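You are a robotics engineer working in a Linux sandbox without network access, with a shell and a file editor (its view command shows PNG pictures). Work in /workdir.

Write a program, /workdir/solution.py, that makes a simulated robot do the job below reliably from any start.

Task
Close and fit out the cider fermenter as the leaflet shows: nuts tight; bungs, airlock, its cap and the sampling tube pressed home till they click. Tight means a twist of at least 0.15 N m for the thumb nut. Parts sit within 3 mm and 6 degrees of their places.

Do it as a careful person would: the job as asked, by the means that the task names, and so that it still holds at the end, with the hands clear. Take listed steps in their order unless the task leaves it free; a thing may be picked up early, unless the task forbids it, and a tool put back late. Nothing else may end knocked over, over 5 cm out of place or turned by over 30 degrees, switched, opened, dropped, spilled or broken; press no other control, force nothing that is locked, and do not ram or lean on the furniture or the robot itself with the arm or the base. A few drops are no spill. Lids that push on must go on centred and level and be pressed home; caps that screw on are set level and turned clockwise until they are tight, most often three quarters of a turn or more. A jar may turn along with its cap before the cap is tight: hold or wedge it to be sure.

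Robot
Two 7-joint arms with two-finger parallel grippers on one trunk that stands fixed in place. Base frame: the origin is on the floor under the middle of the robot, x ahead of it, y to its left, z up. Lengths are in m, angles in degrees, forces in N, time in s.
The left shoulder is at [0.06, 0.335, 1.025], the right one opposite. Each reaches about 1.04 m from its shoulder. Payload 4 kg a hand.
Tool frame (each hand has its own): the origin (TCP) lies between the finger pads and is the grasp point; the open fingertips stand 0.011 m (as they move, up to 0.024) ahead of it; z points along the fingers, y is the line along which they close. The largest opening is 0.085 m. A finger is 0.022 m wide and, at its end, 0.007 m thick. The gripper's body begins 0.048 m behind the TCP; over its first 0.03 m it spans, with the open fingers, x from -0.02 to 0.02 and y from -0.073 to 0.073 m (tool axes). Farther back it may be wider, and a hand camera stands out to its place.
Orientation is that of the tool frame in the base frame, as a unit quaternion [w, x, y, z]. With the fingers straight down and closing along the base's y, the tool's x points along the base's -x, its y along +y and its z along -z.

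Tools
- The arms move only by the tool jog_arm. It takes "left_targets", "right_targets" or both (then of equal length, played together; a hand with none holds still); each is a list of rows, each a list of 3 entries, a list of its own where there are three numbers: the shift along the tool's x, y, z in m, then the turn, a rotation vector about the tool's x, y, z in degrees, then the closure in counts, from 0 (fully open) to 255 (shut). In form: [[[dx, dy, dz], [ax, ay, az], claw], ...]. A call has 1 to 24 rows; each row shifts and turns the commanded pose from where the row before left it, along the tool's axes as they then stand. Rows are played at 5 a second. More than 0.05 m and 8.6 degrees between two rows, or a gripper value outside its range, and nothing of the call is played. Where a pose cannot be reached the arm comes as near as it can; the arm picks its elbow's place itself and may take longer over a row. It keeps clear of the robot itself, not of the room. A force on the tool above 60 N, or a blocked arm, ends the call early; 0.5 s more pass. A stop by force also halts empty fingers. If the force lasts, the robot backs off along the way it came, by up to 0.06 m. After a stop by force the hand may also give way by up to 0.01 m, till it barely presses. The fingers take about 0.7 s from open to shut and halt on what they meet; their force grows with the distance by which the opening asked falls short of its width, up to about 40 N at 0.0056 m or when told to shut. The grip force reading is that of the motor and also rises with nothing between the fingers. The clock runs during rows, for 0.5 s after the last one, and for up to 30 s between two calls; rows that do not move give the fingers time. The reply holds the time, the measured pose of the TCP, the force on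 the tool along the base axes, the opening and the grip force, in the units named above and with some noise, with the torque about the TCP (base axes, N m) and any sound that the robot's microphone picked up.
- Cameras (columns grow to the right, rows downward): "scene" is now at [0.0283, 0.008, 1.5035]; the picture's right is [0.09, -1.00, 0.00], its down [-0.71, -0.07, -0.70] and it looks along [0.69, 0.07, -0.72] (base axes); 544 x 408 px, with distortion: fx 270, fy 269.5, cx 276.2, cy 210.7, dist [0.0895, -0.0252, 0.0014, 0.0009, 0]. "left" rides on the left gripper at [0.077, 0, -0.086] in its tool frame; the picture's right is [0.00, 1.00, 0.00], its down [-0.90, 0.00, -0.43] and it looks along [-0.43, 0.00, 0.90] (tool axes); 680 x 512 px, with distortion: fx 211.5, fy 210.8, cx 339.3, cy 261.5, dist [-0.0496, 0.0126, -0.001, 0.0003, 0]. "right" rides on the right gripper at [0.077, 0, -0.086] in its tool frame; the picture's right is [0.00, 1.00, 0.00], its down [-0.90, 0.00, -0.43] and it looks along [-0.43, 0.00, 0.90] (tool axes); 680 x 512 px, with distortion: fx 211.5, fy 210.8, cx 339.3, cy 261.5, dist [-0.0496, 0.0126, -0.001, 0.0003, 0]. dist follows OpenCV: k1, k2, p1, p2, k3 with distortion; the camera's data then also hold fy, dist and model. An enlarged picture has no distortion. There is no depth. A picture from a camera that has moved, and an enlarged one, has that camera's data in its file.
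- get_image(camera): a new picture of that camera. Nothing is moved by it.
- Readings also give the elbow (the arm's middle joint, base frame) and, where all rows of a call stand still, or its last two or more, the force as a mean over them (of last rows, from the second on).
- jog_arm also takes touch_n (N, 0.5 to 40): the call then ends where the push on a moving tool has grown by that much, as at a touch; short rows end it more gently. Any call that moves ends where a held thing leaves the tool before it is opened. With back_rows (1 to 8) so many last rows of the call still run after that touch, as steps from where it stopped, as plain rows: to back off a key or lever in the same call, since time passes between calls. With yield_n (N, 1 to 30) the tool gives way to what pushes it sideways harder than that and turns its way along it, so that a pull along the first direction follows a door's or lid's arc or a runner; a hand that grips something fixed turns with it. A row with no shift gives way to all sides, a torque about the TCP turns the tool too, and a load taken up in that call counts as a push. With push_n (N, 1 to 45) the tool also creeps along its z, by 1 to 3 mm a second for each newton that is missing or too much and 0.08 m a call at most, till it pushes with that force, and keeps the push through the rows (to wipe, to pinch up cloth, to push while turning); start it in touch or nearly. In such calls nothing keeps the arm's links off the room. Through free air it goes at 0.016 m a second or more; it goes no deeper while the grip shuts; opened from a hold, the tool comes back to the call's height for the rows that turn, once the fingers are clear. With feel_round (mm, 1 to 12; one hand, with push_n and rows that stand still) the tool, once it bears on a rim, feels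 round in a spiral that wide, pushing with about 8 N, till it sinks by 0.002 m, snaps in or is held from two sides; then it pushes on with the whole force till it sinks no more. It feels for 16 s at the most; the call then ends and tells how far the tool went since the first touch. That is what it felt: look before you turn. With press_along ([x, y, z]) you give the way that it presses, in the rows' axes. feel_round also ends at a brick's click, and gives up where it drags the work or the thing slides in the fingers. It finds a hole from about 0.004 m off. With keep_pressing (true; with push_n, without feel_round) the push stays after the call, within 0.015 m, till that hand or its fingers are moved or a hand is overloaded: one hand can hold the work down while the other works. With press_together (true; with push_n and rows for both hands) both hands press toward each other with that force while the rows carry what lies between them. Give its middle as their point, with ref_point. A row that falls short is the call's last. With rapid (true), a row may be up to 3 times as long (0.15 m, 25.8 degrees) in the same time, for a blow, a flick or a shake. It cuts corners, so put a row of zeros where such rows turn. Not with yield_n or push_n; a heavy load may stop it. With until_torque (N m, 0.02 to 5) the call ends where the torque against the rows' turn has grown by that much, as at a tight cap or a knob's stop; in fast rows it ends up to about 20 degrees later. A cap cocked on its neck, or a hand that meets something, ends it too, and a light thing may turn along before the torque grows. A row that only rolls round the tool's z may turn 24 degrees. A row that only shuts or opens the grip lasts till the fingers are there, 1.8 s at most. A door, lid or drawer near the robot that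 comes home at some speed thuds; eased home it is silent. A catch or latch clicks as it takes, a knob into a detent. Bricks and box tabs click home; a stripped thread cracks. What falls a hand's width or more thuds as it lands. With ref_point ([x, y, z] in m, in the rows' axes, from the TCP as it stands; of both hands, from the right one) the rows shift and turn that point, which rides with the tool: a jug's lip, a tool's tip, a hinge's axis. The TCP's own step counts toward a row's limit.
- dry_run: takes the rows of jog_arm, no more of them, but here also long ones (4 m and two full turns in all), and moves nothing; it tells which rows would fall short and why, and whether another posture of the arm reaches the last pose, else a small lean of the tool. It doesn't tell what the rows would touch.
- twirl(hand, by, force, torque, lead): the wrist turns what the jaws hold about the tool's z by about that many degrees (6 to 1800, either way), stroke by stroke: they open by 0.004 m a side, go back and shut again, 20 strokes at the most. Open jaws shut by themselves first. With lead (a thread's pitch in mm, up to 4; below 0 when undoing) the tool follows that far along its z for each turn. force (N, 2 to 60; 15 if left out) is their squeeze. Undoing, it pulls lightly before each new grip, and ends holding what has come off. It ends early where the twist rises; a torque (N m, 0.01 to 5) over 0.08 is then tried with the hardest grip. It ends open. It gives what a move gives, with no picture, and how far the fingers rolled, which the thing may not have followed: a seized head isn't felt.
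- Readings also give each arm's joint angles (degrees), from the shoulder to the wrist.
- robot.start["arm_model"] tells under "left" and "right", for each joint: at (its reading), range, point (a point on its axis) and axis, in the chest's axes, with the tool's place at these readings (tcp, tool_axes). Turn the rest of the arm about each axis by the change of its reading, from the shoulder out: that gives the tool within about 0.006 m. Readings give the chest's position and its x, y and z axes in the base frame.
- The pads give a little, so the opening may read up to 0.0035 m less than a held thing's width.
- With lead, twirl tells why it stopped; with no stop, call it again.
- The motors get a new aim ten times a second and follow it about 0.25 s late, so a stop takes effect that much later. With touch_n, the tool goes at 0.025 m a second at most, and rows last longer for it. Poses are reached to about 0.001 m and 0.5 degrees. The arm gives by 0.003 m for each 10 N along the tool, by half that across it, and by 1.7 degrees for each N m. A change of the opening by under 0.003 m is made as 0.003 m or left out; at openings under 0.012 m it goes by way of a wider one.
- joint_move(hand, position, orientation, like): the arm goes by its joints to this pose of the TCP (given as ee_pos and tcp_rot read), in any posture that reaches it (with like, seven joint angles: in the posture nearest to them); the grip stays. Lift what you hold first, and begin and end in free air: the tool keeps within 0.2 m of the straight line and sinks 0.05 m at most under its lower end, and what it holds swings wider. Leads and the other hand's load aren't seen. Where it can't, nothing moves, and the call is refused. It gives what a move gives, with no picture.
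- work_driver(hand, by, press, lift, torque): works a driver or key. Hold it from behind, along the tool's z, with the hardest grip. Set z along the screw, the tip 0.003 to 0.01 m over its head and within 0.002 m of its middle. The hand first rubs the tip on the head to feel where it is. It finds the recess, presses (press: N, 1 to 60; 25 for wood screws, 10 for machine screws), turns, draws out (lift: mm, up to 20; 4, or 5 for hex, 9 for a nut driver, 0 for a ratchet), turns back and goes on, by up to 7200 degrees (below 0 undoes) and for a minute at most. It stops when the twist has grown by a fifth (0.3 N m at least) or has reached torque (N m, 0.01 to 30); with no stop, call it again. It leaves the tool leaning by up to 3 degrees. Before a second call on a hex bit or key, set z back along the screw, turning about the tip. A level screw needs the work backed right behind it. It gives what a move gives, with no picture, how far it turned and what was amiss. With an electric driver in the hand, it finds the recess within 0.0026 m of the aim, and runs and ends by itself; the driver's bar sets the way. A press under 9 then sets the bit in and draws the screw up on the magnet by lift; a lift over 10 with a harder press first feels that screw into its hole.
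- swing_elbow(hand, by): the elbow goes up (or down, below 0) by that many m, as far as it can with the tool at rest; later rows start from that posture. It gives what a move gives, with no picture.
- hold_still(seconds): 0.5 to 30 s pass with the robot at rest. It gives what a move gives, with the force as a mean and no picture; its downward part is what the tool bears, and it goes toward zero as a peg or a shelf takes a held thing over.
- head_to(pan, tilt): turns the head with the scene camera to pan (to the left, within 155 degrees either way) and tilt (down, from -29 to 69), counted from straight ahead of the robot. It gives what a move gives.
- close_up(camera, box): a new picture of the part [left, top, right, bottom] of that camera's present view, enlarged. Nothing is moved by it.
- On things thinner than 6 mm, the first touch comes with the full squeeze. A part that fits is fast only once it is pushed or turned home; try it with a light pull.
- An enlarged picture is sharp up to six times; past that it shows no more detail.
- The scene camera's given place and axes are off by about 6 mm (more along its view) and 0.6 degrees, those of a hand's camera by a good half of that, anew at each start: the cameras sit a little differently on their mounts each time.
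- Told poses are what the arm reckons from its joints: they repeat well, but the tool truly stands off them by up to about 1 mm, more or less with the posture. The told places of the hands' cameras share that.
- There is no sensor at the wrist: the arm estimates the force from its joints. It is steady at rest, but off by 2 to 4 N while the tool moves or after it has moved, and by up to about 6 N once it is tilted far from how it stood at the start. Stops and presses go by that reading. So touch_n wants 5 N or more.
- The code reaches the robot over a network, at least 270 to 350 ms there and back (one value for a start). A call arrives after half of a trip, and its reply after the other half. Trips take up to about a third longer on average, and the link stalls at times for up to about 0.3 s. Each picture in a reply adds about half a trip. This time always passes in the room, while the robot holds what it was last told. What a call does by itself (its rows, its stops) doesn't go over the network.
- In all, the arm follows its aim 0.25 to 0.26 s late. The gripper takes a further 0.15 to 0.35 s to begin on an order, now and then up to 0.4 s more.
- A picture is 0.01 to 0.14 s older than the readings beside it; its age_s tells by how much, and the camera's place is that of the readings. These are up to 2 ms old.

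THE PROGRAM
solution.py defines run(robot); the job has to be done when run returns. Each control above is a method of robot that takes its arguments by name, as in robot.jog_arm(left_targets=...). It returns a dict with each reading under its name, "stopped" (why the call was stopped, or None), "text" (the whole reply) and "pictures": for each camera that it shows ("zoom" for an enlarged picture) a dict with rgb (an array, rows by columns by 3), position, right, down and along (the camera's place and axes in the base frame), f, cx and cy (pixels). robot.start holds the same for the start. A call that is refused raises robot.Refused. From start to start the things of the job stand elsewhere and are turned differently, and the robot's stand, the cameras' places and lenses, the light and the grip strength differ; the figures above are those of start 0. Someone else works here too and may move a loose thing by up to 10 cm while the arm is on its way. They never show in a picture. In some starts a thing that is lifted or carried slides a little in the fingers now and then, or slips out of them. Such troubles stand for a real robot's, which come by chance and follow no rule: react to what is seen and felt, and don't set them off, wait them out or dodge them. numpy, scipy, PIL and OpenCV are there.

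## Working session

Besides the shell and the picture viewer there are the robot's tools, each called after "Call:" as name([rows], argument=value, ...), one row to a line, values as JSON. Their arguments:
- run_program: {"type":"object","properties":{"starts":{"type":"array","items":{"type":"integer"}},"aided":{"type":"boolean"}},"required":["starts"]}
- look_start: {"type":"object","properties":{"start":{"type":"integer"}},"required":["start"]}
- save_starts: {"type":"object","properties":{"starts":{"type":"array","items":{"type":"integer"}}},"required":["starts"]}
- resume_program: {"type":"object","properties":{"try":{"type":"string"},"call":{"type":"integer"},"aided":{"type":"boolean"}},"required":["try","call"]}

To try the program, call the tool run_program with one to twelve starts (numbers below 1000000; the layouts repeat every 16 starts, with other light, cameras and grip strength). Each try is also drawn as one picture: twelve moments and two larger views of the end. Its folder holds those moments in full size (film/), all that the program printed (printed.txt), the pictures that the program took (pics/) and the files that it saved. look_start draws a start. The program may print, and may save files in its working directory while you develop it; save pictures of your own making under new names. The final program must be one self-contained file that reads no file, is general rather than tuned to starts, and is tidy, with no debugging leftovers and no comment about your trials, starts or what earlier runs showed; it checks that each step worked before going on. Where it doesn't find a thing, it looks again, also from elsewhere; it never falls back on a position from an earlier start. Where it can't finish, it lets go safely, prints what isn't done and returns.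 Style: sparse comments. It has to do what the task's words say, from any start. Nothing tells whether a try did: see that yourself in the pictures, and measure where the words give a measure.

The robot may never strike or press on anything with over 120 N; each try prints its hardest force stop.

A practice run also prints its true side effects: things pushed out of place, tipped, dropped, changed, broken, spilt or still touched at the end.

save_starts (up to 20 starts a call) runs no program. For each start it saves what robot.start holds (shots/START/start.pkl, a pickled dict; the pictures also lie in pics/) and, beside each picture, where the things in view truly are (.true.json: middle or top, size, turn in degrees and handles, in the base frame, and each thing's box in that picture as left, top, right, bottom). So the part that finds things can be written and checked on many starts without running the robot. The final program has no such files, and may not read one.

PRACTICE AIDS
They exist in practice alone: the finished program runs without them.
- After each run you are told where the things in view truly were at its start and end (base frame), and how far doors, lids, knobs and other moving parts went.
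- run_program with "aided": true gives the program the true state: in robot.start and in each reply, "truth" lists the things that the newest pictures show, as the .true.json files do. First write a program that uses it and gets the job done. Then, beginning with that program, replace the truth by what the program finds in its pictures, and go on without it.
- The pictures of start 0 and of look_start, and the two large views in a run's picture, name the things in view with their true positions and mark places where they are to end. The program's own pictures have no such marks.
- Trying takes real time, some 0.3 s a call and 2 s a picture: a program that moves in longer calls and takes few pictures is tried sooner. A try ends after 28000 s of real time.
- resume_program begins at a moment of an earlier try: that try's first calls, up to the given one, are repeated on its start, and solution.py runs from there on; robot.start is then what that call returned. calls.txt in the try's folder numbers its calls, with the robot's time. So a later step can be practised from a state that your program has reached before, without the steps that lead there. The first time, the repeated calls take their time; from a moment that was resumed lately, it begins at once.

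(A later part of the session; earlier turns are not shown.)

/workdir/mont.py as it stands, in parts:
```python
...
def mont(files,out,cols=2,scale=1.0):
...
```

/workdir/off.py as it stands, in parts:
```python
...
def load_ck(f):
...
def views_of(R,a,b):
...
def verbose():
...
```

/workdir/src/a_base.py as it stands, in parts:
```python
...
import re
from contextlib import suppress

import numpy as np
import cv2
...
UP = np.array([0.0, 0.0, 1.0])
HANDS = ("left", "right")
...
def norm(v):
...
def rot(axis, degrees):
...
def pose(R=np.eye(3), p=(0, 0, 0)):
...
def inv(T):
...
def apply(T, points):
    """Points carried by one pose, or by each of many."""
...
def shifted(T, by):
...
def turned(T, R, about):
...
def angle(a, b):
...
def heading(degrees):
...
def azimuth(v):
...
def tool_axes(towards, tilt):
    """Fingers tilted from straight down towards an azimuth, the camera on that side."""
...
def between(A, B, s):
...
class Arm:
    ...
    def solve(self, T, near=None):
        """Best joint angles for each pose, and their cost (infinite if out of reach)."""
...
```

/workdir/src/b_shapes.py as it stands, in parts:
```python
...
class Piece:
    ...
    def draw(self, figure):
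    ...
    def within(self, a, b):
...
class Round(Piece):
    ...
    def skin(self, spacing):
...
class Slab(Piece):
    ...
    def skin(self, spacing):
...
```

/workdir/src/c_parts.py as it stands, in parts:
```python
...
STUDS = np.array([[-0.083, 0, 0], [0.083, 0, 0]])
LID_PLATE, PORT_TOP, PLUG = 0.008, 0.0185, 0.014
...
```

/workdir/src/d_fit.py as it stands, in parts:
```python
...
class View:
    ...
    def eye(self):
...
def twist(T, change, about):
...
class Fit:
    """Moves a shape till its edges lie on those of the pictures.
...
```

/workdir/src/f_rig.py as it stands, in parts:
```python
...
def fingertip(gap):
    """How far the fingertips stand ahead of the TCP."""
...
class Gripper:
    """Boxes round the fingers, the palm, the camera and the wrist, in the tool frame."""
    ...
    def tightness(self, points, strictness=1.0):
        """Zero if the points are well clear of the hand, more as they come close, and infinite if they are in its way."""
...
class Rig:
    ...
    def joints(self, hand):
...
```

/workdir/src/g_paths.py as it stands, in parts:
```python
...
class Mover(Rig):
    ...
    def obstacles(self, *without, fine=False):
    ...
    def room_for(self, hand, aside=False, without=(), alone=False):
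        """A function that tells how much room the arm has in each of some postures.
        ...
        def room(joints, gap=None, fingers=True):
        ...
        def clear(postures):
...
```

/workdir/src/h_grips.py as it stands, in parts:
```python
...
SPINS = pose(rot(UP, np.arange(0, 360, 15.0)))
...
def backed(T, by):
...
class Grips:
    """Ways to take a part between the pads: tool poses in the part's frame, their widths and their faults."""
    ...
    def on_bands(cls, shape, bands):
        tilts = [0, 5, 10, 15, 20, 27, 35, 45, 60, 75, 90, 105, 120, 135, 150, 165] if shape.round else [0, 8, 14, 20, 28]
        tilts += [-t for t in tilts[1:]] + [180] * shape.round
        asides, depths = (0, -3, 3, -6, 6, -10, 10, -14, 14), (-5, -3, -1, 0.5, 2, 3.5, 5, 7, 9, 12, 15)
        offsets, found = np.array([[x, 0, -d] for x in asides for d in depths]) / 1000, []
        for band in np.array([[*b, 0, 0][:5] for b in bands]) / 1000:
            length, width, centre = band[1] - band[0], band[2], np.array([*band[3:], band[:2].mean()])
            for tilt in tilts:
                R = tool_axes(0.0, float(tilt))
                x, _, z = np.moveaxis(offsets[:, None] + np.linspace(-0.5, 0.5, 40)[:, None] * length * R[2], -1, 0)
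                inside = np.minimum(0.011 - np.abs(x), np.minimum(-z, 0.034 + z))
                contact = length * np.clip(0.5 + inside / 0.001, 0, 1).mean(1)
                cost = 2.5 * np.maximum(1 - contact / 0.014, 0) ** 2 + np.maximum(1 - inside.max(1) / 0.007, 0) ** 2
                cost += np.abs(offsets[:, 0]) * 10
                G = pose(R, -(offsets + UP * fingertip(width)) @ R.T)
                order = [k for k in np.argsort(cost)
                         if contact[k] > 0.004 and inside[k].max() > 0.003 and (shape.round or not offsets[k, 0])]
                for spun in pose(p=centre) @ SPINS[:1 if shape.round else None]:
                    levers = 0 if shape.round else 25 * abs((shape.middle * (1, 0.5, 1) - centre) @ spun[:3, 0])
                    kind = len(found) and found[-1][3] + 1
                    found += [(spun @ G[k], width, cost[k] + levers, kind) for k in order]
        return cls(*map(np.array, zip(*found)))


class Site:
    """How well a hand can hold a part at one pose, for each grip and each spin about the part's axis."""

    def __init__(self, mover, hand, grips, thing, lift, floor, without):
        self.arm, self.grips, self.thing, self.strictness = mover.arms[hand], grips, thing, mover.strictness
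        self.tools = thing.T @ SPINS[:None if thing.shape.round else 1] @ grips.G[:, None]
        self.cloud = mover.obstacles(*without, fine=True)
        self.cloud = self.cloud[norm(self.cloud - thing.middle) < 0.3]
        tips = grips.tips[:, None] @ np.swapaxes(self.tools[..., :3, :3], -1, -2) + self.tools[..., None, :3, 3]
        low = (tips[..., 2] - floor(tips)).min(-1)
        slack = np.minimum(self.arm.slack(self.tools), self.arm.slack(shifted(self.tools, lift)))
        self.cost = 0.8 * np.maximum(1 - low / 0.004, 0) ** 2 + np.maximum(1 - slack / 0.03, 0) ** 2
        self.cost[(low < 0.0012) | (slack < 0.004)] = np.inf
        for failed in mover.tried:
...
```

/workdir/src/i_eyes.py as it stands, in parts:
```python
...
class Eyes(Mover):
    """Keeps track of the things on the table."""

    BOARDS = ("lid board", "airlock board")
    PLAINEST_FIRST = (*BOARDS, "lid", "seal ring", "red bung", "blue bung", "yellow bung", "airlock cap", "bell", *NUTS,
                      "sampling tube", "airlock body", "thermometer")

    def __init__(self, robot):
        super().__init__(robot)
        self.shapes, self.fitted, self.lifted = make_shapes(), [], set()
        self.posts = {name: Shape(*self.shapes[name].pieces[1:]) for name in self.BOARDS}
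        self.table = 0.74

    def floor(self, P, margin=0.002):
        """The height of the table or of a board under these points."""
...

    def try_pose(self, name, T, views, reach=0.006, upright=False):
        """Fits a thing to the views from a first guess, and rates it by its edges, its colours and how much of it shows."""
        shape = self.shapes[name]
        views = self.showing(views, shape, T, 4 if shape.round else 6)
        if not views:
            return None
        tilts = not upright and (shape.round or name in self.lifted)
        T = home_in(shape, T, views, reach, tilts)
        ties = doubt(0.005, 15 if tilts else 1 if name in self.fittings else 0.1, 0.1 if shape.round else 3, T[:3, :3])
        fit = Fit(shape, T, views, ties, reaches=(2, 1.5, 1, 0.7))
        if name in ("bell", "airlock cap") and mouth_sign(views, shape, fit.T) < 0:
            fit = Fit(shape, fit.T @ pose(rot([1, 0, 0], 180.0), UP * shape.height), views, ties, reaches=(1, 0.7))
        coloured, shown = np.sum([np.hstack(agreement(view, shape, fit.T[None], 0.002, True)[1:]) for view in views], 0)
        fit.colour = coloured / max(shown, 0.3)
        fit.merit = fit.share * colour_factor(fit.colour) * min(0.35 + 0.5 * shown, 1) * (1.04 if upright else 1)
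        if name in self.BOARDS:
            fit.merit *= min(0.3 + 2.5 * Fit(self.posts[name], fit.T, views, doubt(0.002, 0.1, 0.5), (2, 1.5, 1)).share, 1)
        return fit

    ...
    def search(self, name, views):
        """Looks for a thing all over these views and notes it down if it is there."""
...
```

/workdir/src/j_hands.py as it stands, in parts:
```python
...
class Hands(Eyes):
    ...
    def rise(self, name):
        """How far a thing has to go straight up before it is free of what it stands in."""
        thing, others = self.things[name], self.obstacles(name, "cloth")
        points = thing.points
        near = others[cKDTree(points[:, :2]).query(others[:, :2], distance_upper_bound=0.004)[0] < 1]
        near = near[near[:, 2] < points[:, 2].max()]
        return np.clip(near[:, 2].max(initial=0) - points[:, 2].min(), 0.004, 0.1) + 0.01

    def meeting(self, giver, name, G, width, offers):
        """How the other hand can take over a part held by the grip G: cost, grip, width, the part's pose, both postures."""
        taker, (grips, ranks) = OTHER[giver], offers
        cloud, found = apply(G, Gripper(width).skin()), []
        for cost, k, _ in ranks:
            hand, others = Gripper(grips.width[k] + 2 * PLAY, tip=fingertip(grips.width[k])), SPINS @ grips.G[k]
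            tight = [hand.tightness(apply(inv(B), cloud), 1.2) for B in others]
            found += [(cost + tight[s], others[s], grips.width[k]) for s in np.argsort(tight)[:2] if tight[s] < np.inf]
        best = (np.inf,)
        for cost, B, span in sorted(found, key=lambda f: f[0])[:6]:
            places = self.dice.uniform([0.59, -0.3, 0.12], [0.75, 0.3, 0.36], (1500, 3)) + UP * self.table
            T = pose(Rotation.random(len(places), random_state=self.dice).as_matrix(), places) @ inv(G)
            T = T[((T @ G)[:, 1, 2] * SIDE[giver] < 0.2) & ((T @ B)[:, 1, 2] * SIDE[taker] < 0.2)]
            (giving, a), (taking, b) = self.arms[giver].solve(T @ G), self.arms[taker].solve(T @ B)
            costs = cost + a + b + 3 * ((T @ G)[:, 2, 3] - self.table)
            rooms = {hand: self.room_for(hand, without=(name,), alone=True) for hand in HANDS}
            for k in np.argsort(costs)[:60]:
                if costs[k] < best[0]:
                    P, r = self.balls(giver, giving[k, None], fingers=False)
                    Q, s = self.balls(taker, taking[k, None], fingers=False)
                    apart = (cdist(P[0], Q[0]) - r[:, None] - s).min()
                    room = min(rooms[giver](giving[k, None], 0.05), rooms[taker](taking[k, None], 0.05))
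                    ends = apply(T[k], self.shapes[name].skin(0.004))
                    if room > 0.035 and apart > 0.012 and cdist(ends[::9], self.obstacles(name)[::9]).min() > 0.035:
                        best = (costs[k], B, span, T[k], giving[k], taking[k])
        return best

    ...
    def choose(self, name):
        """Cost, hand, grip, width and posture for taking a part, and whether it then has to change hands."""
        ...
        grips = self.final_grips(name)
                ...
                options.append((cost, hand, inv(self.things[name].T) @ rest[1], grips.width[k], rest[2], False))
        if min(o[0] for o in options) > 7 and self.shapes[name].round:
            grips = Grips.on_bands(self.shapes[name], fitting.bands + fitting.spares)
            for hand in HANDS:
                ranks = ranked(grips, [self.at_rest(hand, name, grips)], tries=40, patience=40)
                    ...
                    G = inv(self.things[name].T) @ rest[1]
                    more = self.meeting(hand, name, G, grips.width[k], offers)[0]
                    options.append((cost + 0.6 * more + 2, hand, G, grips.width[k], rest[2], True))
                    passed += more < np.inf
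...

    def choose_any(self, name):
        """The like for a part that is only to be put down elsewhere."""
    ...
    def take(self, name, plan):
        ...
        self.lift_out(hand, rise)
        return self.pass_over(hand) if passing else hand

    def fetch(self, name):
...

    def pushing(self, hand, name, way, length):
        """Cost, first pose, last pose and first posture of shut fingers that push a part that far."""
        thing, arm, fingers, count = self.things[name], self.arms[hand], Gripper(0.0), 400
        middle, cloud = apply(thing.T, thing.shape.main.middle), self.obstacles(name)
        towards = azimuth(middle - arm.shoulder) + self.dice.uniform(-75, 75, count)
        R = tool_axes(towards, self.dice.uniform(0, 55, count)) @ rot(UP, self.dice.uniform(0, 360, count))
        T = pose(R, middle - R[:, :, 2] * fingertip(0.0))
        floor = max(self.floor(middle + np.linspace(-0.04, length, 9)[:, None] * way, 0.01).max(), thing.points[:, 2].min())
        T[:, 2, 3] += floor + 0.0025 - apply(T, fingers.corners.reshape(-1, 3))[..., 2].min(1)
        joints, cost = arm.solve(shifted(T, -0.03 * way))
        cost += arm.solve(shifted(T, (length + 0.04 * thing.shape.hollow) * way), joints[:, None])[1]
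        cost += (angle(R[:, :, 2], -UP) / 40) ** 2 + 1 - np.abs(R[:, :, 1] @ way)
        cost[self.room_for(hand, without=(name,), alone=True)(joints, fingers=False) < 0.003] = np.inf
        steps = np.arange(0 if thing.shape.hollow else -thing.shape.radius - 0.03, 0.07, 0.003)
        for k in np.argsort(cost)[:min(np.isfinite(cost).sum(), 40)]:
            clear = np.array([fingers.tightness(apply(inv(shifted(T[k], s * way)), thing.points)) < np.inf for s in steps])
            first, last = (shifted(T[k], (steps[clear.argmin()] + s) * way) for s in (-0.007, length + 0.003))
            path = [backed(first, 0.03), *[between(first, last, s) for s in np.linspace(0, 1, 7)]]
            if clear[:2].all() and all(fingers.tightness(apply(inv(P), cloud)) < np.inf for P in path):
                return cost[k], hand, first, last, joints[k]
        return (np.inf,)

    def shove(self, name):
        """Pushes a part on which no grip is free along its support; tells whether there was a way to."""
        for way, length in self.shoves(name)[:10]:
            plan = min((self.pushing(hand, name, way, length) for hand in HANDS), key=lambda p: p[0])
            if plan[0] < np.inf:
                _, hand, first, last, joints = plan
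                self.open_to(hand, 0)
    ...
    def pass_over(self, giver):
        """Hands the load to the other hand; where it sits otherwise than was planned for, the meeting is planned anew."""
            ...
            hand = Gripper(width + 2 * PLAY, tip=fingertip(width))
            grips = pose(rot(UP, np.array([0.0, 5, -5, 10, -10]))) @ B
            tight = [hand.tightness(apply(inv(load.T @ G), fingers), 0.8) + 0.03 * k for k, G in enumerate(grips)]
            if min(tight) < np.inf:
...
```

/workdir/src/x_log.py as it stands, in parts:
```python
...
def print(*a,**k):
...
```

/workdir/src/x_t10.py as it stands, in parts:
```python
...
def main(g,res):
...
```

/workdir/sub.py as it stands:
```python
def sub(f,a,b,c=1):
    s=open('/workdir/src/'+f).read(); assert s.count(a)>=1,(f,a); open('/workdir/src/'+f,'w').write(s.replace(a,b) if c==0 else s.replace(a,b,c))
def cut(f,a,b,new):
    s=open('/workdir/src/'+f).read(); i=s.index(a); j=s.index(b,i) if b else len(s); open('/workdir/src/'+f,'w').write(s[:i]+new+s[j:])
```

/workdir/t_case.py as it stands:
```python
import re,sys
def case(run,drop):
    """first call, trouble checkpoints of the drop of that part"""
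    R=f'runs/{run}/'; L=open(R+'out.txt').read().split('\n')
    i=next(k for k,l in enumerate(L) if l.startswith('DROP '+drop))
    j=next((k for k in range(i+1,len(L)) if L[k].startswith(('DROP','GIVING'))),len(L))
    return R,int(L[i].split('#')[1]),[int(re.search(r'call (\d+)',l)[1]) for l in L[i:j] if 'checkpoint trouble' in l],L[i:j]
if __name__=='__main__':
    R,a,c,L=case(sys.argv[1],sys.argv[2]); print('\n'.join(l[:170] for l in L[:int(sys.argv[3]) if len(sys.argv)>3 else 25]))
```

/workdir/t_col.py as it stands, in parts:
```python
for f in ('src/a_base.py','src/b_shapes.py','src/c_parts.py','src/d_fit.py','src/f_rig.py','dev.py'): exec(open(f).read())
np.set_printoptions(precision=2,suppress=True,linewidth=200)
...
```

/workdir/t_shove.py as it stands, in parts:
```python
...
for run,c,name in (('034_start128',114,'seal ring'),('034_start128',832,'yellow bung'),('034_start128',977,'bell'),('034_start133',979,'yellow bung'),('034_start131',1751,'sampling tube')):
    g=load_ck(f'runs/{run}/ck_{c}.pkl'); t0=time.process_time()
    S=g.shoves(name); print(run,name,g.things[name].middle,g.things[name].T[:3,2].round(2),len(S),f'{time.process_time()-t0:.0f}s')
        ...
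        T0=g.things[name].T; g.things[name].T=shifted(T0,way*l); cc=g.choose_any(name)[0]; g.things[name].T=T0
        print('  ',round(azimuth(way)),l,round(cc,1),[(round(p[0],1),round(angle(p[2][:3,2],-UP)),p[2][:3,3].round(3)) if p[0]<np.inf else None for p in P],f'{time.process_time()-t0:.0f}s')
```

```bash
cd /workdir && cat > t_tmp.py <<'EOF'
from off import *
verbose()
R='runs/034_start131/'; g=load_ck(R+'ck_1751.pkl'); V=views_of(R,1747,1751); name='sampling tube'
print([(v.n,v.eye.round(2)) for v in V], g.table)
f=g.search(name,V); print(apply(f.T,[[0,0,0],[0,0,.0975]]))
ims=[draw(v,[(f.shape,f.T)]) for v in V]
R='runs/034_start133/'; from t_case import case
_,a,c,L=case('034_start133','thermometer'); print('\n'.join(l[:150] for l in L[:14]))
g=load_ck(R+f'ck_{c[0]}.pkl'); g.held={h:None for h in HANDS}; V=views_of(R,c[0],c[0]+45)[:4]
f=g.search('thermometer',V)
ims+=[v.rgb[:,:,::-1] for v in V]
mont(ims,'/tmp/m.png',3,0.8)
EOF
./py t_tmp.py | cut -c1-200 | tail -70
```

```text
   try sampling tube from [1.005 0.154 0.764] ax [ 0.81  0.47 -0.34] -> [1.0169 0.163  0.7648] ax [ 0.7   0.32 -0.65] shares [0.17] col 0.00 merit 0.00
   try sampling tube from [0.991 0.182 0.748] ax [ 0.96 -0.26  0.09] -> [1.054  0.1893 0.7193] ax [-0.31 -0.52  0.8 ] shares [0.14] col 0.56 merit 0.12
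   try sampling tube from [1.031 0.144 0.791] ax [ 0.    0.57 -0.82] -> [1.0002 0.1565 0.7817] ax [ 0.7   0.36 -0.62] shares [0.33] col 0.00 merit 0.00
   try sampling tube from [1.014 0.208 0.749] ax [ 0.5  -0.86  0.09] -> [1.0142 0.1613 0.7662] ax [ 0.7   0.35 -0.63] shares [0.27] col 0.00 merit 0.00
   try sampling tube from [1.029 0.194 0.791] ax [-0.   -0.57 -0.82] -> [1.0012 0.157  0.7801] ax [ 0.71  0.38 -0.59] shares [0.31] col 0.00 merit 0.00
   try sampling tube from [1.043 0.128 0.749] ax [-0.26  0.96  0.09] -> [1.0149 0.1492 0.7748] ax [ 0.58  0.5  -0.64] shares [0.12] col 0.85 merit 0.10
   try sampling tube from [1.053 0.17  0.791] ax [-0.57 -0.   -0.82] -> [1.0151 0.1493 0.7759] ax [ 0.57  0.5  -0.65] shares [0.14] col 0.85 merit 0.12
   try sampling tube from [1.008 0.164 0.776] ax [-0.71 -0.41  0.57] -> [1.0217 0.1642 0.7724] ax [-0.8  -0.35  0.5 ] shares [0.18] col 0.20 merit 0.08
   try sampling tube from [0.972 0.173 0.749] ax [ 0.26 -0.96  0.09] -> [0.9787 0.1757 0.7289] ax [ 0.13 -0.98  0.16] shares [0.3] col 0.17 merit 0.11
   try sampling tube from [0.976 0.107 0.764] ax [ 0.    0.94 -0.34] -> [0.9596 0.1416 0.763 ] ax [ 0.42  0.47 -0.78] shares [0.14 0.07] col 0.00 merit 0.00
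   try sampling tube from [0.972 0.12  0.777] ax [0.41 0.71 0.57] -> [0.9567 0.1183 0.771 ] ax [0.63 0.63 0.45] shares [0.06 0.18] col 0.28 merit 0.06
[[0.96   0.0884 0.7335]
 [0.8647 0.0706 0.7445]]
DROP thermometer from [ 0.596 -0.044  0.862] # 1301
   truth thermometer [0.59, -0.043, 0.835] 22.0 169
Trouble: the thermometer could not be made out in the fingers.
      at gauge:2186 < pass_over:2139 < w:2709 < take:2049 < fetch:2059 < install:2523 Trouble call 1318
== checkpoint trouble: call 1318 t=3257.5 cpu=437
   seize left ('thermometer', 0.0375) # 1339
   pass_over right 0.0375 # 1341
thermometer left 0.0375 lean 94 3314.0
  p[1347, 1349] place [0.57 0.49] sh [1.1, 0.5] part [0.68 0.59] off [-1.6  1.5 -0.2] [ 0.8  0.7 -0.1] u0.30
  p[1351, 1352] place [0.57 0.51] sh [1.0, 0.4] part [0.72 0.55] off [-0.6 -0.2 -0.1] [ 0.   0.2 -0. ] u0.31
  p[1354, 1357] place [0.58 0.4 ] sh [0.8, 1.4] part [0.72 0.68 0.57] off [ 0.7 -0.1 -0.1] [-0.  -0.1  0. ] u0.17
  p[1359, 1360] place [0.58 0.4 ] sh [0.9, 1.3] part [0.7  0.68 0.57] off [ 0.2 -0.  -0. ] [ 0.  0. -0.] u0.16
  p[1365, 1366] place [0.62 0.51] sh [1.1, 1.2] part [0.7  0.55] off [1.6 0.2 0.2] [-0.1 -0.9  0. ] u0.47
   entered thermometer [0.5 1.  1. ]
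   try thermometer from [ 0.551 -0.202  0.756] ax [ 0.26 -0.96  0.09] -> [ 0.5551 -0.2031  0.7583] ax [ 0.14 -0.99 -0.08] shares [0.13 0.06] col 0.82 merit 0.10
   try thermometer from [ 0.558 -0.304  0.756] ax [0.   1.   0.09] -> [ 0.58   -0.2992  0.7204] ax [-0.35  0.82  0.46] shares [0.14 0.15] col 0.94 merit 0.13
   try thermometer from [ 0.564 -0.255  0.799] ax [ 0.  0. -1.] -> [ 0.552  -0.3025  0.7838] ax [ 0.21  0.65 -0.73] shares [0.07 0.06] col 0.84 merit 0.07
   try thermometer from [ 0.598 -0.289  0.756] ax [-0.7   0.7   0.09] -> [ 0.5612 -0.2946  0.7341] ax [-0.05  0.88  0.47] shares [0.13 0.08] col 0.92 merit 0.10
   try thermometer from [ 0.564 -0.255  0.799] ax [ 0.  0. -1.] -> [ 0.564  -0.2535  0.8017] ax [-0.01  0.   -1.  ] shares [0.04 0.11] col 0.83 merit 0.07
   try thermometer from [ 0.666 -0.474  0.799] ax [0. 0. 1.] -> [ 0.6675 -0.4815  0.8048] ax [ 0.01 -0.09  1.  ] shares [0.47] col 0.00 merit 0.00
   try thermometer from [ 0.702 -0.487  0.775] ax [-0.41  0.71  0.57] -> [ 0.6914 -0.4935  0.7892] ax [-0.23  0.94  0.25] shares [0.15] col 0.14 merit 0.04
   try thermometer from [ 0.657 -0.416  0.775] ax [ 0.41 -0.71  0.57] -> [ 0.6581 -0.4113  0.7932] ax [ 0.42 -0.87  0.26] shares [0.12] col 0.01 merit 0.00
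   try thermometer from [ 0.666 -0.474  0.799] ax [0. 0. 1.] -> [ 0.6668 -0.4775  0.8056] ax [-0. -0.  1.] shares [0.43] col 0.00 merit 0.00
   try thermometer from [ 0.737 -0.646  0.756] ax [-0.96  0.26  0.09] -> [ 0.737  -0.6457  0.756 ] ax [-0.96  0.28  0.04] shares [0.24] col 0.27 merit 0.15
   try thermometer from [ 0.641 -0.617  0.756] ax [ 0.7  -0.7   0.09] -> [ 0.6647 -0.6218  0.7622] ax [ 0.49 -0.87 -0.01] shares [0.25] col 0.26 merit 0.15
   try thermometer from [ 0.638 -0.63   0.756] ax [ 1.   -0.    0.09] -> [ 0.6511 -0.6533  0.7518] ax [0.91 0.33 0.23] shares [0.33] col 0.17 merit 0.11
   try thermometer from [ 0.691 -0.704  0.756] ax [-0.26  0.96  0.09] -> [ 0.6736 -0.6989  0.7313] ax [-0.02  0.98  0.17] shares [0.16] col 0.08 merit 0.02
   try thermometer from [ 0.754 -0.649  0.756] ax [-0.7   0.7   0.09] -> [ 0.7407 -0.6779  0.7538] ax [-0.41  0.91  0.09] shares [0.21] col 0.18 merit 0.08
   try thermometer from [ 0.667 -0.637  0.756] ax [0.96 0.26 0.09] -> [ 0.6532 -0.6477  0.7531] ax [0.87 0.45 0.18] shares [0.26] col 0.19 merit 0.11
   try thermometer from [ 0.691 -0.645  0.756] ax [0.5  0.86 0.09] -> [ 0.6916 -0.6471  0.7558] ax [0.32 0.93 0.15] shares [0.22] col 0.25 merit 0.13
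   try thermometer from [ 0.762 -0.596  0.778] ax [-0.81 -0.47 -0.34] -> [ 0.7241 -0.5688  0.7645] ax [-0.19 -0.92 -0.34] shares [0.25] col 0.22 merit 0.13
   try thermometer from [ 0.552 -0.14   0.757] ax [ 0.66 -0.7   0.26] -> [ 0.5531 -0.1312  0.7681] ax [ 0.65 -0.74  0.18] shares [0.38] col 1.00 merit 0.20
   try thermometer from [ 0.632 -0.039  0.758] ax [ 0.56 -0.81  0.18] -> [ 0.6363 -0.0465  0.7321] ax [ 0.49 -0.7   0.53] shares [0.35] col 0.33 merit 0.23
   try thermometer from [ 0.634 -0.039  0.754] ax [ 0.54 -0.79  0.29] -> [ 0.6361 -0.0463  0.7313] ax [ 0.46 -0.66  0.59] shares [0.36] col 0.33 merit 0.24
   try thermometer from [ 0.63  -0.039  0.757] ax [ 0.54 -0.81  0.24] -> [ 0.6389 -0.051   0.7185] ax [ 0.47 -0.67  0.58] shares [0.38] col 0.33 merit 0.25
   try thermometer from [ 0.521 -0.096  0.755] ax [ 0.65 -0.74  0.18] -> [ 0.529  -0.0957  0.7687] ax [ 0.57 -0.81 -0.14] shares [0.29] col 0.45 merit 0.22
   try thermometer from [ 0.518 -0.094  0.754] ax [-0.6  0.8  0. ] -> [ 0.5034 -0.0826  0.7404] ax [-0.56  0.82  0.1 ] shares [0.34] col 0.47 merit 0.26
   try thermometer from [ 0.618 -0.018  0.764] ax [-0.55  0.82  0.16] -> [ 0.6194 -0.0181  0.766 ] ax [-0.52  0.84  0.14] shares [0.3] col 0.36 merit 0.21
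   try thermometer from [ 0.534 -0.117  0.754] ax [-0.6  0.8  0. ] -> [ 0.5059 -0.1005  0.7226] ax [-0.29  0.73  0.62] shares [0.19] col 0.54 merit 0.16
   try thermometer from [ 0.622 -0.021  0.754] ax [-0.56  0.83  0.  ] -> [ 0.6152 -0.0119  0.7441] ax [-0.57  0.82  0.03] shares [0.3] col 0.32 merit 0.19
   try thermometer from [ 0.055 -3.821  0.748] ax [0.93 0.35 0.16] -> [ 0.0493 -3.7976  0.7493] ax [ 1.   -0.02  0.02] shares [0.62] col 0.56 merit 0.53
   try thermometer from [ 0.558 -0.185  0.778] ax [-0.   -0.94 -0.34] -> [ 0.5598 -0.2028  0.7705] ax [ 0.04 -0.94 -0.35] shares [0.12 0.12] col 0.85 merit 0.12
   try thermometer from [ 0.564 -0.286  0.766] ax [0.   1.   0.09] -> [ 0.5675 -0.2755  0.7648] ax [-0.01  0.94  0.33] shares [0.02 0.15] col 0.97 merit 0.07
   try thermometer from [ 0.564 -0.255  0.799] ax [ 0.  0. -1.] -> [ 0.5532 -0.3125  0.7721] ax [ 0.19  0.83 -0.52] shares [0.1  0.04] col 0.86 merit 0.07
   try thermometer from [ 0.592 -0.274  0.756] ax [-0.7   0.7   0.09] -> [ 0.5678 -0.2843  0.753 ] ax [-0.07  0.95  0.31] shares [0.03 0.15] col 0.96 merit 0.08
   try thermometer from [ 0.564 -0.255  0.799] ax [ 0.  0. -1.] -> [ 0.5639 -0.2583  0.8003] ax [-0.01 -0.   -1.  ] shares [0.04 0.1 ] col 0.85 merit 0.06
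   try thermometer from [ 0.666 -0.474  0.799] ax [0. 0. 1.] -> [ 0.6675 -0.4815  0.8048] ax [ 0.01 -0.09  1.  ] shares [0.47] col 0.00 merit 0.00
   try thermometer from [ 0.702 -0.487  0.775] ax [-0.41  0.71  0.57] -> [ 0.6914 -0.4935  0.7892] ax [-0.23  0.94  0.25] shares [0.15] col 0.14 merit 0.04
   try thermometer from [ 0.657 -0.416  0.775] ax [ 0.41 -0.71  0.57] -> [ 0.6581 -0.4113  0.7932] ax [ 0.42 -0.87  0.26] shares [0.12] col 0.01 merit 0.00
   try thermometer from [ 0.666 -0.474  0.799] ax [0. 0. 1.] -> [ 0.6668 -0.4775  0.8056] ax [-0. -0.  1.] shares [0.43] col 0.00 merit 0.00
   try thermometer from [ 0.737 -0.646  0.756] ax [-0.96  0.26  0.09] -> [ 0.737  -0.6457  0.756 ] ax [-0.96  0.28  0.04] shares [0.24] col 0.27 merit 0.15
   try thermometer from [ 0.641 -0.617  0.756] ax [ 0.7  -0.7   0.09] -> [ 0.6647 -0.6218  0.7622] ax [ 0.49 -0.87 -0.01] shares [0.25] col 0.26 merit 0.15
   try thermometer from [ 0.672 -0.684  0.799] ax [ 0.    0.57 -0.82] -> [ 0.6576 -0.6664  0.8028] ax [ 0.2   0.23 -0.95] shares [0.13] col 0.61 merit 0.10
   try thermometer from [ 0.636 -0.642  0.799] ax [ 0.57 -0.   -0.82] -> [ 0.6669 -0.6332  0.8067] ax [ 0.06 -0.18 -0.98] shares [0.15] col 0.43 merit 0.10
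   try thermometer from [ 0.696 -0.607  0.794] ax [0.   0.42 0.91] -> [ 0.6899 -0.5837  0.7714] ax [-0.02  0.11  0.99] shares [0.51] col 0.00 merit 0.00
   try thermometer from [ 0.69  -0.563  0.794] ax [-0.   -0.42  0.91] -> [ 0.6816 -0.5523  0.7821] ax [ 0.07 -0.54  0.84] shares [0.31] col 0.00 merit 0.00
   try thermometer from [ 0.69  -0.561  0.799] ax [0. 0. 1.] -> [ 0.6841 -0.5573  0.7984] ax [ 0. -0.  1.] shares [0.49] col 0.22 merit 0.20
```

View /tmp/m.png

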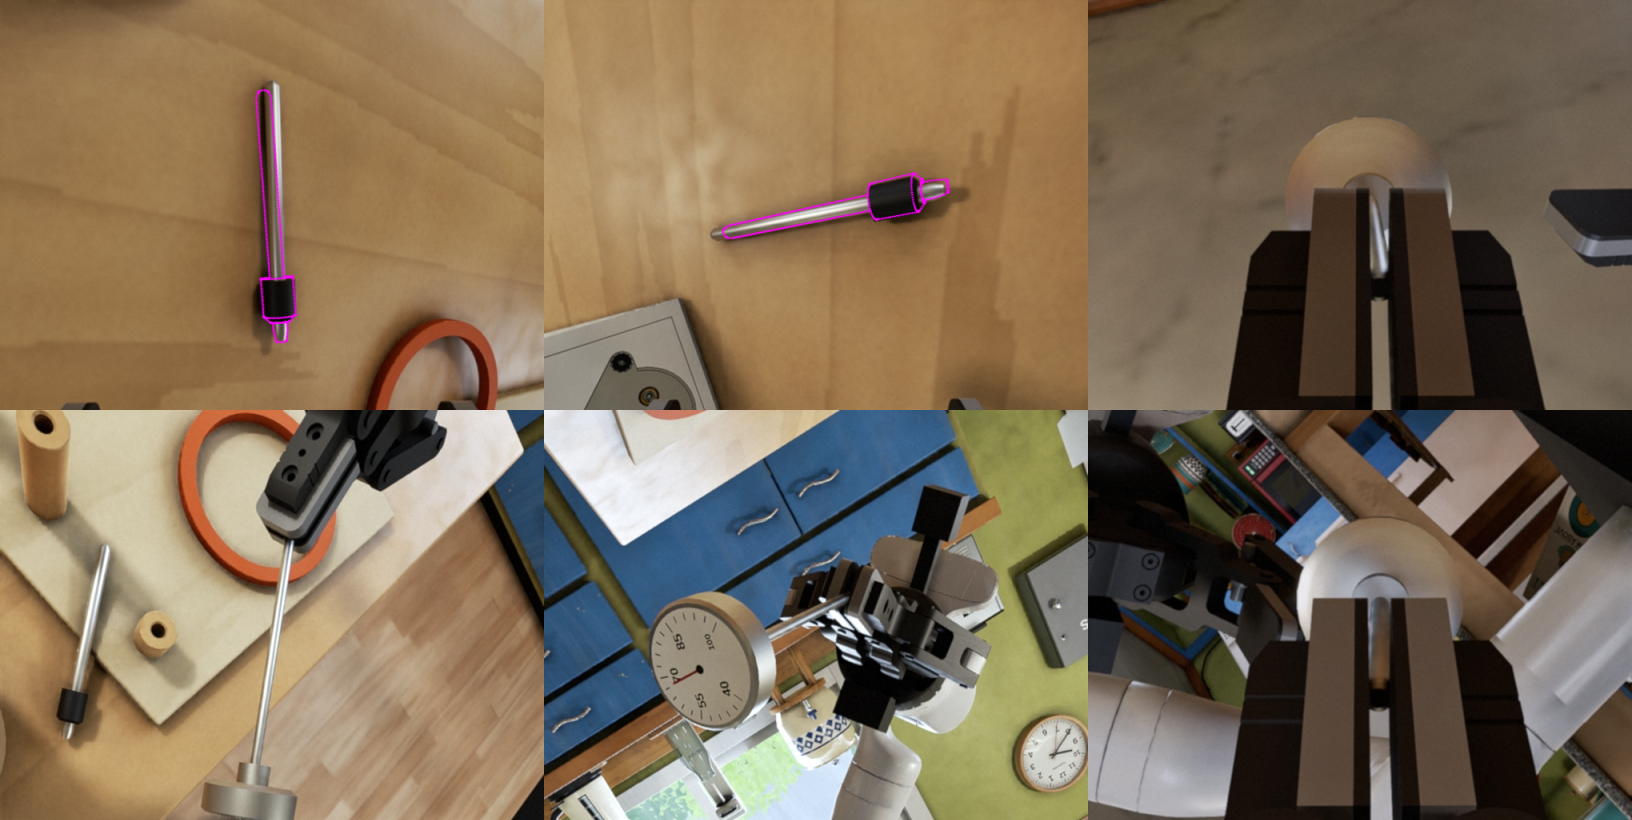

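```bash
cd /workdir && cat > /tmp/e3.py <<'EOF'
from sub import *
sub('i_eyes.py','''    def try_pose(self''','''    def raised(self, shape, T):
        """The pose, lifted and tipped till the shape no longer sinks into the table or a board."""
        ease = np.repeat([1, 3 / shape.radius ** 2], 3)
        for _ in range(8):
            points, middle = apply(T, shape.skin(0.004)), apply(T, shape.middle)
            sunk = np.maximum(self.floor(points, -0.005) - points[:, 2], 0)
            push = np.hstack([UP, np.cross(points[sunk.argmax()] - middle, UP)])
            T = twist(T, sunk.max() * ease * push / (ease @ push ** 2), middle)
        return T

    def try_pose(self''')
sub('i_eyes.py','''        if name in ("bell", "airlock cap") and mouth_sign''','''        if name in self.lifted and norm(self.raised(shape, fit.T)[:3, 3] - fit.T[:3, 3]) > 0.004:
            fit = Fit(shape, self.raised(shape, fit.T), views, ties * 9, reaches=(2, 1.5, 1, 0.7))
        if name in ("bell", "airlock cap") and mouth_sign''')
EOF
PYTHONPATH=/workdir python3 /tmp/e3.py; cat > t_tmp.py <<'EOF'
from off import *
R='runs/034_start131/'; g=load_ck(R+'ck_1751.pkl'); V=views_of(R,1747,1751); name='sampling tube'
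f=g.search(name,V); print(apply(f.T,[[0,0,0],[0,0,.0975]]),f.merit,f.shares)
print(g.choose(name)[:2],g.choose_any(name)[:2])
g=load_ck('runs/034_start128/ck_114.pkl'); name='seal ring'
import inspect,textwrap
src=open('src/j_hands.py').read(); src=textwrap.dedent(src[src.index('    def pushing'):src.index('    def shove(')])
src=src.replace("    cost[self.room","    print(np.isfinite(cost).sum())\n    cost[self.room").replace("    steps = np","    print(np.isfinite(cost).sum())\n    steps = np").replace("        if clear[:2]","        print(clear[:2].all(),steps[clear.argmin()].round(3),[int(fingers.tightness(apply(inv(P), cloud)) < np.inf) for P in path],round(angle(R[k,:,2],-UP)))\n        if clear[:2]")
exec(src)
for h in HANDS: pushing(g,h,name,heading(-151.),0.03); pushing(g,h,name,heading(52.),0.03)
EOF
./py t_tmp.py | cut -c1-200 | tail -50
```

```text
[[0.9606 0.0889 0.7407]
 [0.8648 0.0713 0.7463]] 0.5719688712041839 [np.float64(0.6755612628469256), np.float64(0.4660595291516055)]
(inf,) (inf,)
158
0
170
5
True 0.048 [0, 0, 0, 0, 0, 0, 0, 0] 46
True 0.045 [0, 0, 0, 0, 0, 0, 0, 0] 43
True 0.048 [0, 0, 0, 0, 0, 0, 0, 0] 41
True 0.048 [0, 0, 0, 0, 0, 0, 0, 0] 45
True 0.045 [0, 0, 0, 0, 0, 0, 0, 0] 54
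191
10
True 0.033 [1, 0, 0, 0, 0, 0, 0, 0] 24
True 0.03 [0, 1, 0, 0, 0, 0, 0, 0] 28
True 0.03 [0, 0, 0, 0, 0, 0, 0, 0] 33
True 0.03 [0, 0, 0, 0, 0, 0, 0, 0] 30
True 0.03 [0, 0, 0, 0, 0, 0, 0, 0] 35
True 0.033 [0, 0, 0, 0, 0, 0, 0, 0] 32
True 0.027 [0, 0, 0, 0, 0, 0, 0, 0] 38
True 0.03 [0, 0, 0, 0, 0, 0, 0, 0] 34
True 0.033 [0, 0, 0, 0, 0, 0, 0, 0] 23
True 0.033 [0, 0, 0, 0, 0, 0, 0, 0] 35
140
5
True 0.045 [0, 0, 0, 0, 0, 0, 0, 0] 35
True 0.045 [0, 0, 0, 0, 0, 0, 0, 0] 27
True 0.045 [0, 0, 0, 0, 0, 0, 0, 0] 32
True 0.045 [0, 0, 0, 0, 0, 0, 0, 0] 36
True 0.048 [0, 0, 0, 0, 0, 0, 0, 0] 45
```

```bash
cd /workdir && cat > /tmp/e4.py <<'EOF'
from sub import *
cut('j_hands.py','    def pushing(','    def shove(','''    def pushing(self, hand, name, way, length):
        """Cost, first pose, last pose and first posture of shut fingers that push a part that far, a ring also from within."""
        thing, arm, fingers, count = self.things[name], self.arms[hand], Gripper(0.0), 1500
        middle, cloud, points = apply(thing.T, thing.shape.main.middle), self.obstacles(name), thing.points
        towards = azimuth(middle - arm.shoulder) + self.dice.uniform(-75, 75, count)
        R = tool_axes(towards, self.dice.uniform(0, 55, count)) @ rot(UP, self.dice.uniform(0, 360, count))
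        aside, back = self.dice.uniform(-0.6, 0.6, (count, 1)), np.full(count, -((points - middle) @ way).min() + 0.012)
        back[:count // 2 * thing.shape.hollow] = -0.02
        tips = middle - back[:, None] * way + aside * thing.shape.main.radius * np.cross(UP, way)
        T = pose(R, tips - R[:, :, 2] * fingertip(0.0))
        floor = self.floor(tips[:, None] + np.linspace(-0.02, length + 0.02, 9)[:, None] * way, 0.015).max(1)
        low = apply(T, fingers.corners[:8].reshape(-1, 3))[..., 2].min(1)
        T[:, 2, 3] += np.maximum(floor, points[:, 2].min()) + 0.0025 - low
        (joints, cost), room = arm.solve(T), self.room_for(hand, without=(name,), alone=True)
        later, more = arm.solve(shifted(T, (length + 0.02) * way), joints[:, None])
        cost += more + (angle(R[:, :, 2], -UP) / 40) ** 2 + 1 - np.abs(R[:, :, 1] @ way) + 3 * aside[:, 0] ** 2
        ranks, steps = np.argsort(cost)[:np.isfinite(cost).sum()], np.arange(-0.02, 0.045, 0.003)
        if len(ranks):
            ranks = ranks[np.minimum(room(joints[ranks], fingers=False), room(later[ranks], fingers=False)) > -0.004]
        for k in ranks[:60]:
            clear = np.array([fingers.tightness(apply(inv(shifted(T[k], s * way)), points)) < np.inf for s in steps])
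            first, last = (shifted(T[k], (steps[clear.argmin()] + s) * way) for s in (-0.007, length + 0.003))
            path = [backed(first, 0.03), *[between(first, last, s) for s in np.linspace(0, 1, 7)]]
            if clear.argmin() > 1 and all(fingers.tightness(apply(inv(P), cloud)) < np.inf for P in path):
                return cost[k], hand, first, last, joints[k]
        return (np.inf,)

''')
EOF
PYTHONPATH=/workdir python3 /tmp/e4.py; sed -i "s/    g=load_ck(f'runs\/{run}\/ck_{c}.pkl'); t0/    g=load_ck(f'runs\/{run}\/ck_{c}.pkl'); g.search(name,views_of(f'runs\/{run}\/',0,c)[-2:]); t0/; s/round(p\[0\],1)/round(float(p[0]),1)/; s/S\[:6\]/S[:10]/" t_shove.py; ./py t_shove.py
```

```text
034_start128 seal ring [ 0.8036 -0.037   0.7487] [-0.02  0.09  1.  ] 11 3s
   -151 0.03 3.0 [None, (1.2, 26, array([ 0.876, -0.016,  0.768]))] 0s
   -151 0.07 2.5 [None, (1.3, 26, array([ 0.877, -0.016,  0.768]))] 0s
   52 0.03 2.2 [None, None] 0s
   52 0.07 0.9 [None, None] 0s
   7 0.03 2.7 [None, (1.9, 27, array([ 0.809, -0.073,  0.78 ]))] 0s
   29 0.03 2.9 [None, (1.1, 31, array([ 0.822, -0.023,  0.768]))] 0s
   52 0.11 1.2 [None, None] 0s
   -16 0.07 2.1 [None, None] 0s
   29 0.07 2.9 [None, (1.7, 34, array([ 0.825, -0.031,  0.768]))] 0s
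   7 0.11 1.8 [None, None] 0s
034_start128 yellow bung [0.7029 0.3906 0.7628] [ 0.14 -0.99 -0.  ] 21 5s
   -105 0.03 0.2 [(0.1, 7, array([0.71 , 0.425, 0.779])), (3.4, 52, array([0.704, 0.419, 0.778]))] 0s
   -83 0.03 0.2 [(0.0, 2, array([0.698, 0.426, 0.778])), (3.2, 51, array([0.691, 0.419, 0.779]))] 0s
   -60 0.03 0.2 [None, None] 1s
   -38 0.03 0.2 [None, None] 1s
   -15 0.03 0.2 [None, None] 1s
   7 0.03 0.2 [None, None] 1s
   30 0.03 0.2 [None, None] 1s
   75 0.03 0.2 [(0.1, 3, array([0.693, 0.355, 0.778])), (3.0, 51, array([0.687, 0.348, 0.778]))] 0s
   52 0.03 0.2 [(0.4, 8, array([0.682, 0.36 , 0.779])), (3.9, 53, array([0.676, 0.351, 0.776]))] 1s
   97 0.03 0.7 [(0.1, 2, array([0.706, 0.357, 0.778])), (2.5, 50, array([0.694, 0.348, 0.779]))] 0s
034_start128 bell [ 0.8365 -0.0284  0.7519] [-0.32  0.94  0.11] 4 1s
   -143 0.03 2.7 [None, None] 1s
   172 0.03 inf [None, None] 0s
   -166 0.03 inf [None, None] 1s
   149 0.03 inf [None, None] 0s
034_start133 yellow bung [0.6495 0.3926 0.7627] [-0.82  0.57  0.01] 31 7s
   -92 0.03 0.1 [None, None] 1s
   -114 0.03 0.1 [(0.4, 2, array([0.667, 0.419, 0.778])), None] 1s
   -69 0.03 0.1 [None, None] 1s
   -137 0.03 0.1 [(0.1, 3, array([0.672, 0.414, 0.778])), (2.7, 44, array([0.673, 0.4  , 0.779]))] 0s
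   -47 0.03 0.1 [None, (1.8, 38, array([0.612, 0.398, 0.781]))] 1s
   -24 0.03 0.1 [(0.5, 6, array([0.613, 0.402, 0.779])), (1.3, 42, array([0.611, 0.396, 0.779]))] 1s
   -2 0.03 0.1 [(0.3, 1, array([0.611, 0.396, 0.778])), (1.4, 40, array([0.607, 0.38 , 0.78 ]))] 0s
   21 0.03 0.1 [(0.2, 4, array([0.616, 0.379, 0.778])), (2.1, 43, array([0.617, 0.367, 0.778]))] 0s
   43 0.03 0.1 [(0.2, 1, array([0.627, 0.37 , 0.778])), (2.1, 44, array([0.618, 0.365, 0.78 ]))] 0s
   -159 0.03 0.6 [(0.2, 4, array([0.677, 0.402, 0.778])), (2.0, 46, array([0.677, 0.397, 0.779]))] 0s
034_start131 sampling tube [0.9017 0.078  0.7442] [-0.98 -0.18  0.06] 25 15s
   143 0.11 2.5 [None, None] 1s
   121 0.11 1.2 [(1.9, 35, array([0.87 , 0.055, 0.769])), None] 1s
   -127 0.11 2.0 [None, None] 1s
   -104 0.11 0.4 [None, (1.9, 46, array([0.861, 0.088, 0.768]))] 1s
   98 0.11 0.7 [(0.7, 24, array([0.859, 0.048, 0.769])), None] 1s
   98 0.07 1.2 [(0.7, 27, array([0.86 , 0.047, 0.769])), (1.9, 46, array([0.861, 0.034, 0.765]))] 1s
   -104 0.07 1.6 [(1.0, 22, array([0.868, 0.098, 0.769])), (2.1, 44, array([0.855, 0.091, 0.768]))] 1s
   121 0.07 2.7 [(1.1, 31, array([0.872, 0.051, 0.767])), (2.6, 54, array([0.864, 0.034, 0.764]))] 1s
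   98 0.03 2.3 [(0.9, 25, array([0.863, 0.048, 0.77 ])), (1.1, 35, array([0.859, 0.038, 0.769]))] 1s
   143 0.03 3.1 [(2.6, 44, array([0.892, 0.062, 0.765])), None] 1s
```

```bash
cd /workdir && cat > /tmp/e5.py <<'EOF'
from sub import *
sub('a_base.py',"from contextlib import suppress\n","from contextlib import suppress\nfrom itertools import product\n")
sub('h_grips.py','''        return cls(*map(np.array, zip(*found)))

''','''        return cls(*map(np.array, zip(*found)))

    @classmethod
    def on_ears(cls):
        """Grips across the tapering ears of a lid that lies upside down; only the pads' leading edges bear on them."""
        found, width = [], 0.0345
        ways = product(zip(STUDS, (22.0, 158.0)), (0, 10, 20, 30, 45, 60), (0, 10, -10, 20, -20))
        for kind, ((stud, inward), tilt, roll) in enumerate(ways):
            R = rot(heading(inward), 180.0 + roll) @ tool_axes(inward, float(tilt))
            for k, (x, depth) in enumerate([(11, 9), (11, 6), (11, 3), (11, 0)] if tilt < 40 else [(4, 0), (0, 0), (-4, 0)]):
                edge = np.array([x / 1000, 0, fingertip(width) - depth / 1000])
                G = pose(R, stud + 0.005 * heading(inward) + UP * LID_PLATE / 2 - R @ edge)
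                found.append((G, width, abs(roll) / 15 + k / 3 + tilt / 40, kind))
        return cls(*map(np.array, zip(*found)))

''')
cut('j_hands.py','''        """How far a thing has to go straight up''','    def meeting(','''        """How far a thing has to go straight up before it is free of what it stands in, or till a lid hangs by its ear."""
        thing, others = self.things[name], self.obstacles(name, "cloth")
        if name == "lid" and thing.T[2, 2] < 0:
            return 0.19
        points = thing.points
        if thing.shape.hollow:
            points = np.vstack([thing.middle + share * (points[::3] - thing.middle) for share in np.linspace(0, 1, 9)])
        near = others[cKDTree(points[:, :2]).query(others[:, :2], distance_upper_bound=0.004)[0] < 1]
        near = near[near[:, 2] < points[:, 2].max() + 0.08 * thing.shape.hollow]
        return np.clip(near[:, 2].max(initial=0) - points[:, 2].min(), 0.004, 0.1) + 0.01

''')
sub('j_hands.py','''        cloud, found = apply(G, Gripper(width).skin()), []
''','''        cloud, found, hangs = apply(G, Gripper(width).skin()), [], name == "lid"
''')
sub('j_hands.py','''tip=fingertip(grips.width[k])), SPINS @ grips.G[k]
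''','''tip=fingertip(grips.width[k])), SPINS[:1 if hangs else None] @ grips.G[k]
''')
sub('j_hands.py','''            T = pose(Rotation.random(len(places), random_state=self.dice).as_matrix(), places) @ inv(G)
''','''            turns = Rotation.random(len(places), random_state=self.dice).as_matrix()
            T = pose(rot(UP, azimuth(turns[:, 0])) @ self.tool(giver)[:3, :3] if hangs else turns, places) @ inv(G)
''')
sub('j_hands.py','''        if min(o[0] for o in options) > 7 and self.shapes[name].round:
            grips = Grips.on_bands(self.shapes[name], fitting.bands + fitting.spares)
''','''        if min(o[0] for o in options) > 7:
            grips = Grips.on_ears() if name == "lid" else Grips.on_bands(self.shapes[name], fitting.bands + fitting.spares)
''')
sub('j_hands.py','''                    more = self.meeting(hand, name, G, grips.width[k], offers)[0]
''','''                    more = 0 if name == "lid" else self.meeting(hand, name, G, grips.width[k], offers)[0]
''')
sub('j_hands.py','''        return self.pass_over(hand) if passing else hand
''','''        if passing and name == "lid":
            self.let_hang(hand)
        return self.pass_over(hand) if passing else hand

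    def let_hang(self, hand):
        """Reckons with a lid that is held by an ear having swung down."""
        load, tool = self.held[hand], self.tool(hand)
        ear = min(apply(tool @ load.T, STUDS + UP * LID_PLATE / 2), key=lambda p: norm(p - tool[:3, 3]))
        poses = turned(tool @ load.T, rot(tool[:3, 1], np.arange(0, 360, 3.0)), ear)
        load.T = inv(tool) @ poses[poses[:, 2, 3].argmin()]
''')
sub('j_hands.py','''            grips = pose(rot(UP, np.array([0.0, 5, -5, 10, -10]))) @ B
''','''            grips = pose(rot(UP, np.array([0.0, 5, -5, 10, -10]) * load.shape.round)) @ B
''')
EOF
PYTHONPATH=/workdir python3 /tmp/e5.py; python3 t_case.py 034_start132 lid 14; cat > t_tmp.py <<'EOF'
from off import *
from t_case import case
R,a,c,L=case('034_start132','lid'); g=load_ck(R+f'ck_{c[1]}.pkl')
p=g.choose('lid'); print(g.things['lid'].T,p[:2],p[3:]); T=g.things['lid'].T@p[2]; print(T)
EOF
./py t_tmp.py
```

```text
DROP lid from [0.749 0.152 0.973] # 158
   truth fermenter lid [0.761, 0.296, 0.771] 24.0 165
   truth lid board [0.708, 0.336, 0.752] -90.0 0
Trouble: the lid slipped out of the fingers.
      at check_load:2040 < _dropping:2774 < travel:1318 < stand_off:1951 < bring:2270 < install:2527 Trouble call 162
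== checkpoint trouble: call 162 t=348.2 cpu=80
   find lid [0.7612 0.2961 0.7716] # 169
   locate lid [0.761 0.296 0.771] m0.83 err [0.4 0.1 0.1] tilt 165/165 # 173
   choose lid none # 173
   choose_any lid none # 173
   choose lid none # 173
Trouble: no grip on the lid is free and in reach.
      at fetch:2072 < install:2523 Trouble call 173
== checkpoint trouble: call 173 t=374.1 cpu=90
[[ 0.913   0.3949  0.1025  0.7549]
 [ 0.408  -0.8791 -0.2466  0.3107]
 [-0.0073  0.2669 -0.9637  0.7763]
 [ 0.      0.      0.      1.    ]] (np.float64(2.0942161253524683), 'left') (np.float64(0.0345), array([-12.1206,  53.9785, -18.5632,  75.7578,   0.6555,  46.0878,  -0.877 ]), True)
[[ 0.9944  0.0242  0.1025  0.6722]
 [ 0.0489 -0.9679 -0.2466  0.279 ]
 [ 0.0932  0.2502 -0.9637  0.7859]
 [ 0.      0.      0.      1.    ]]
```

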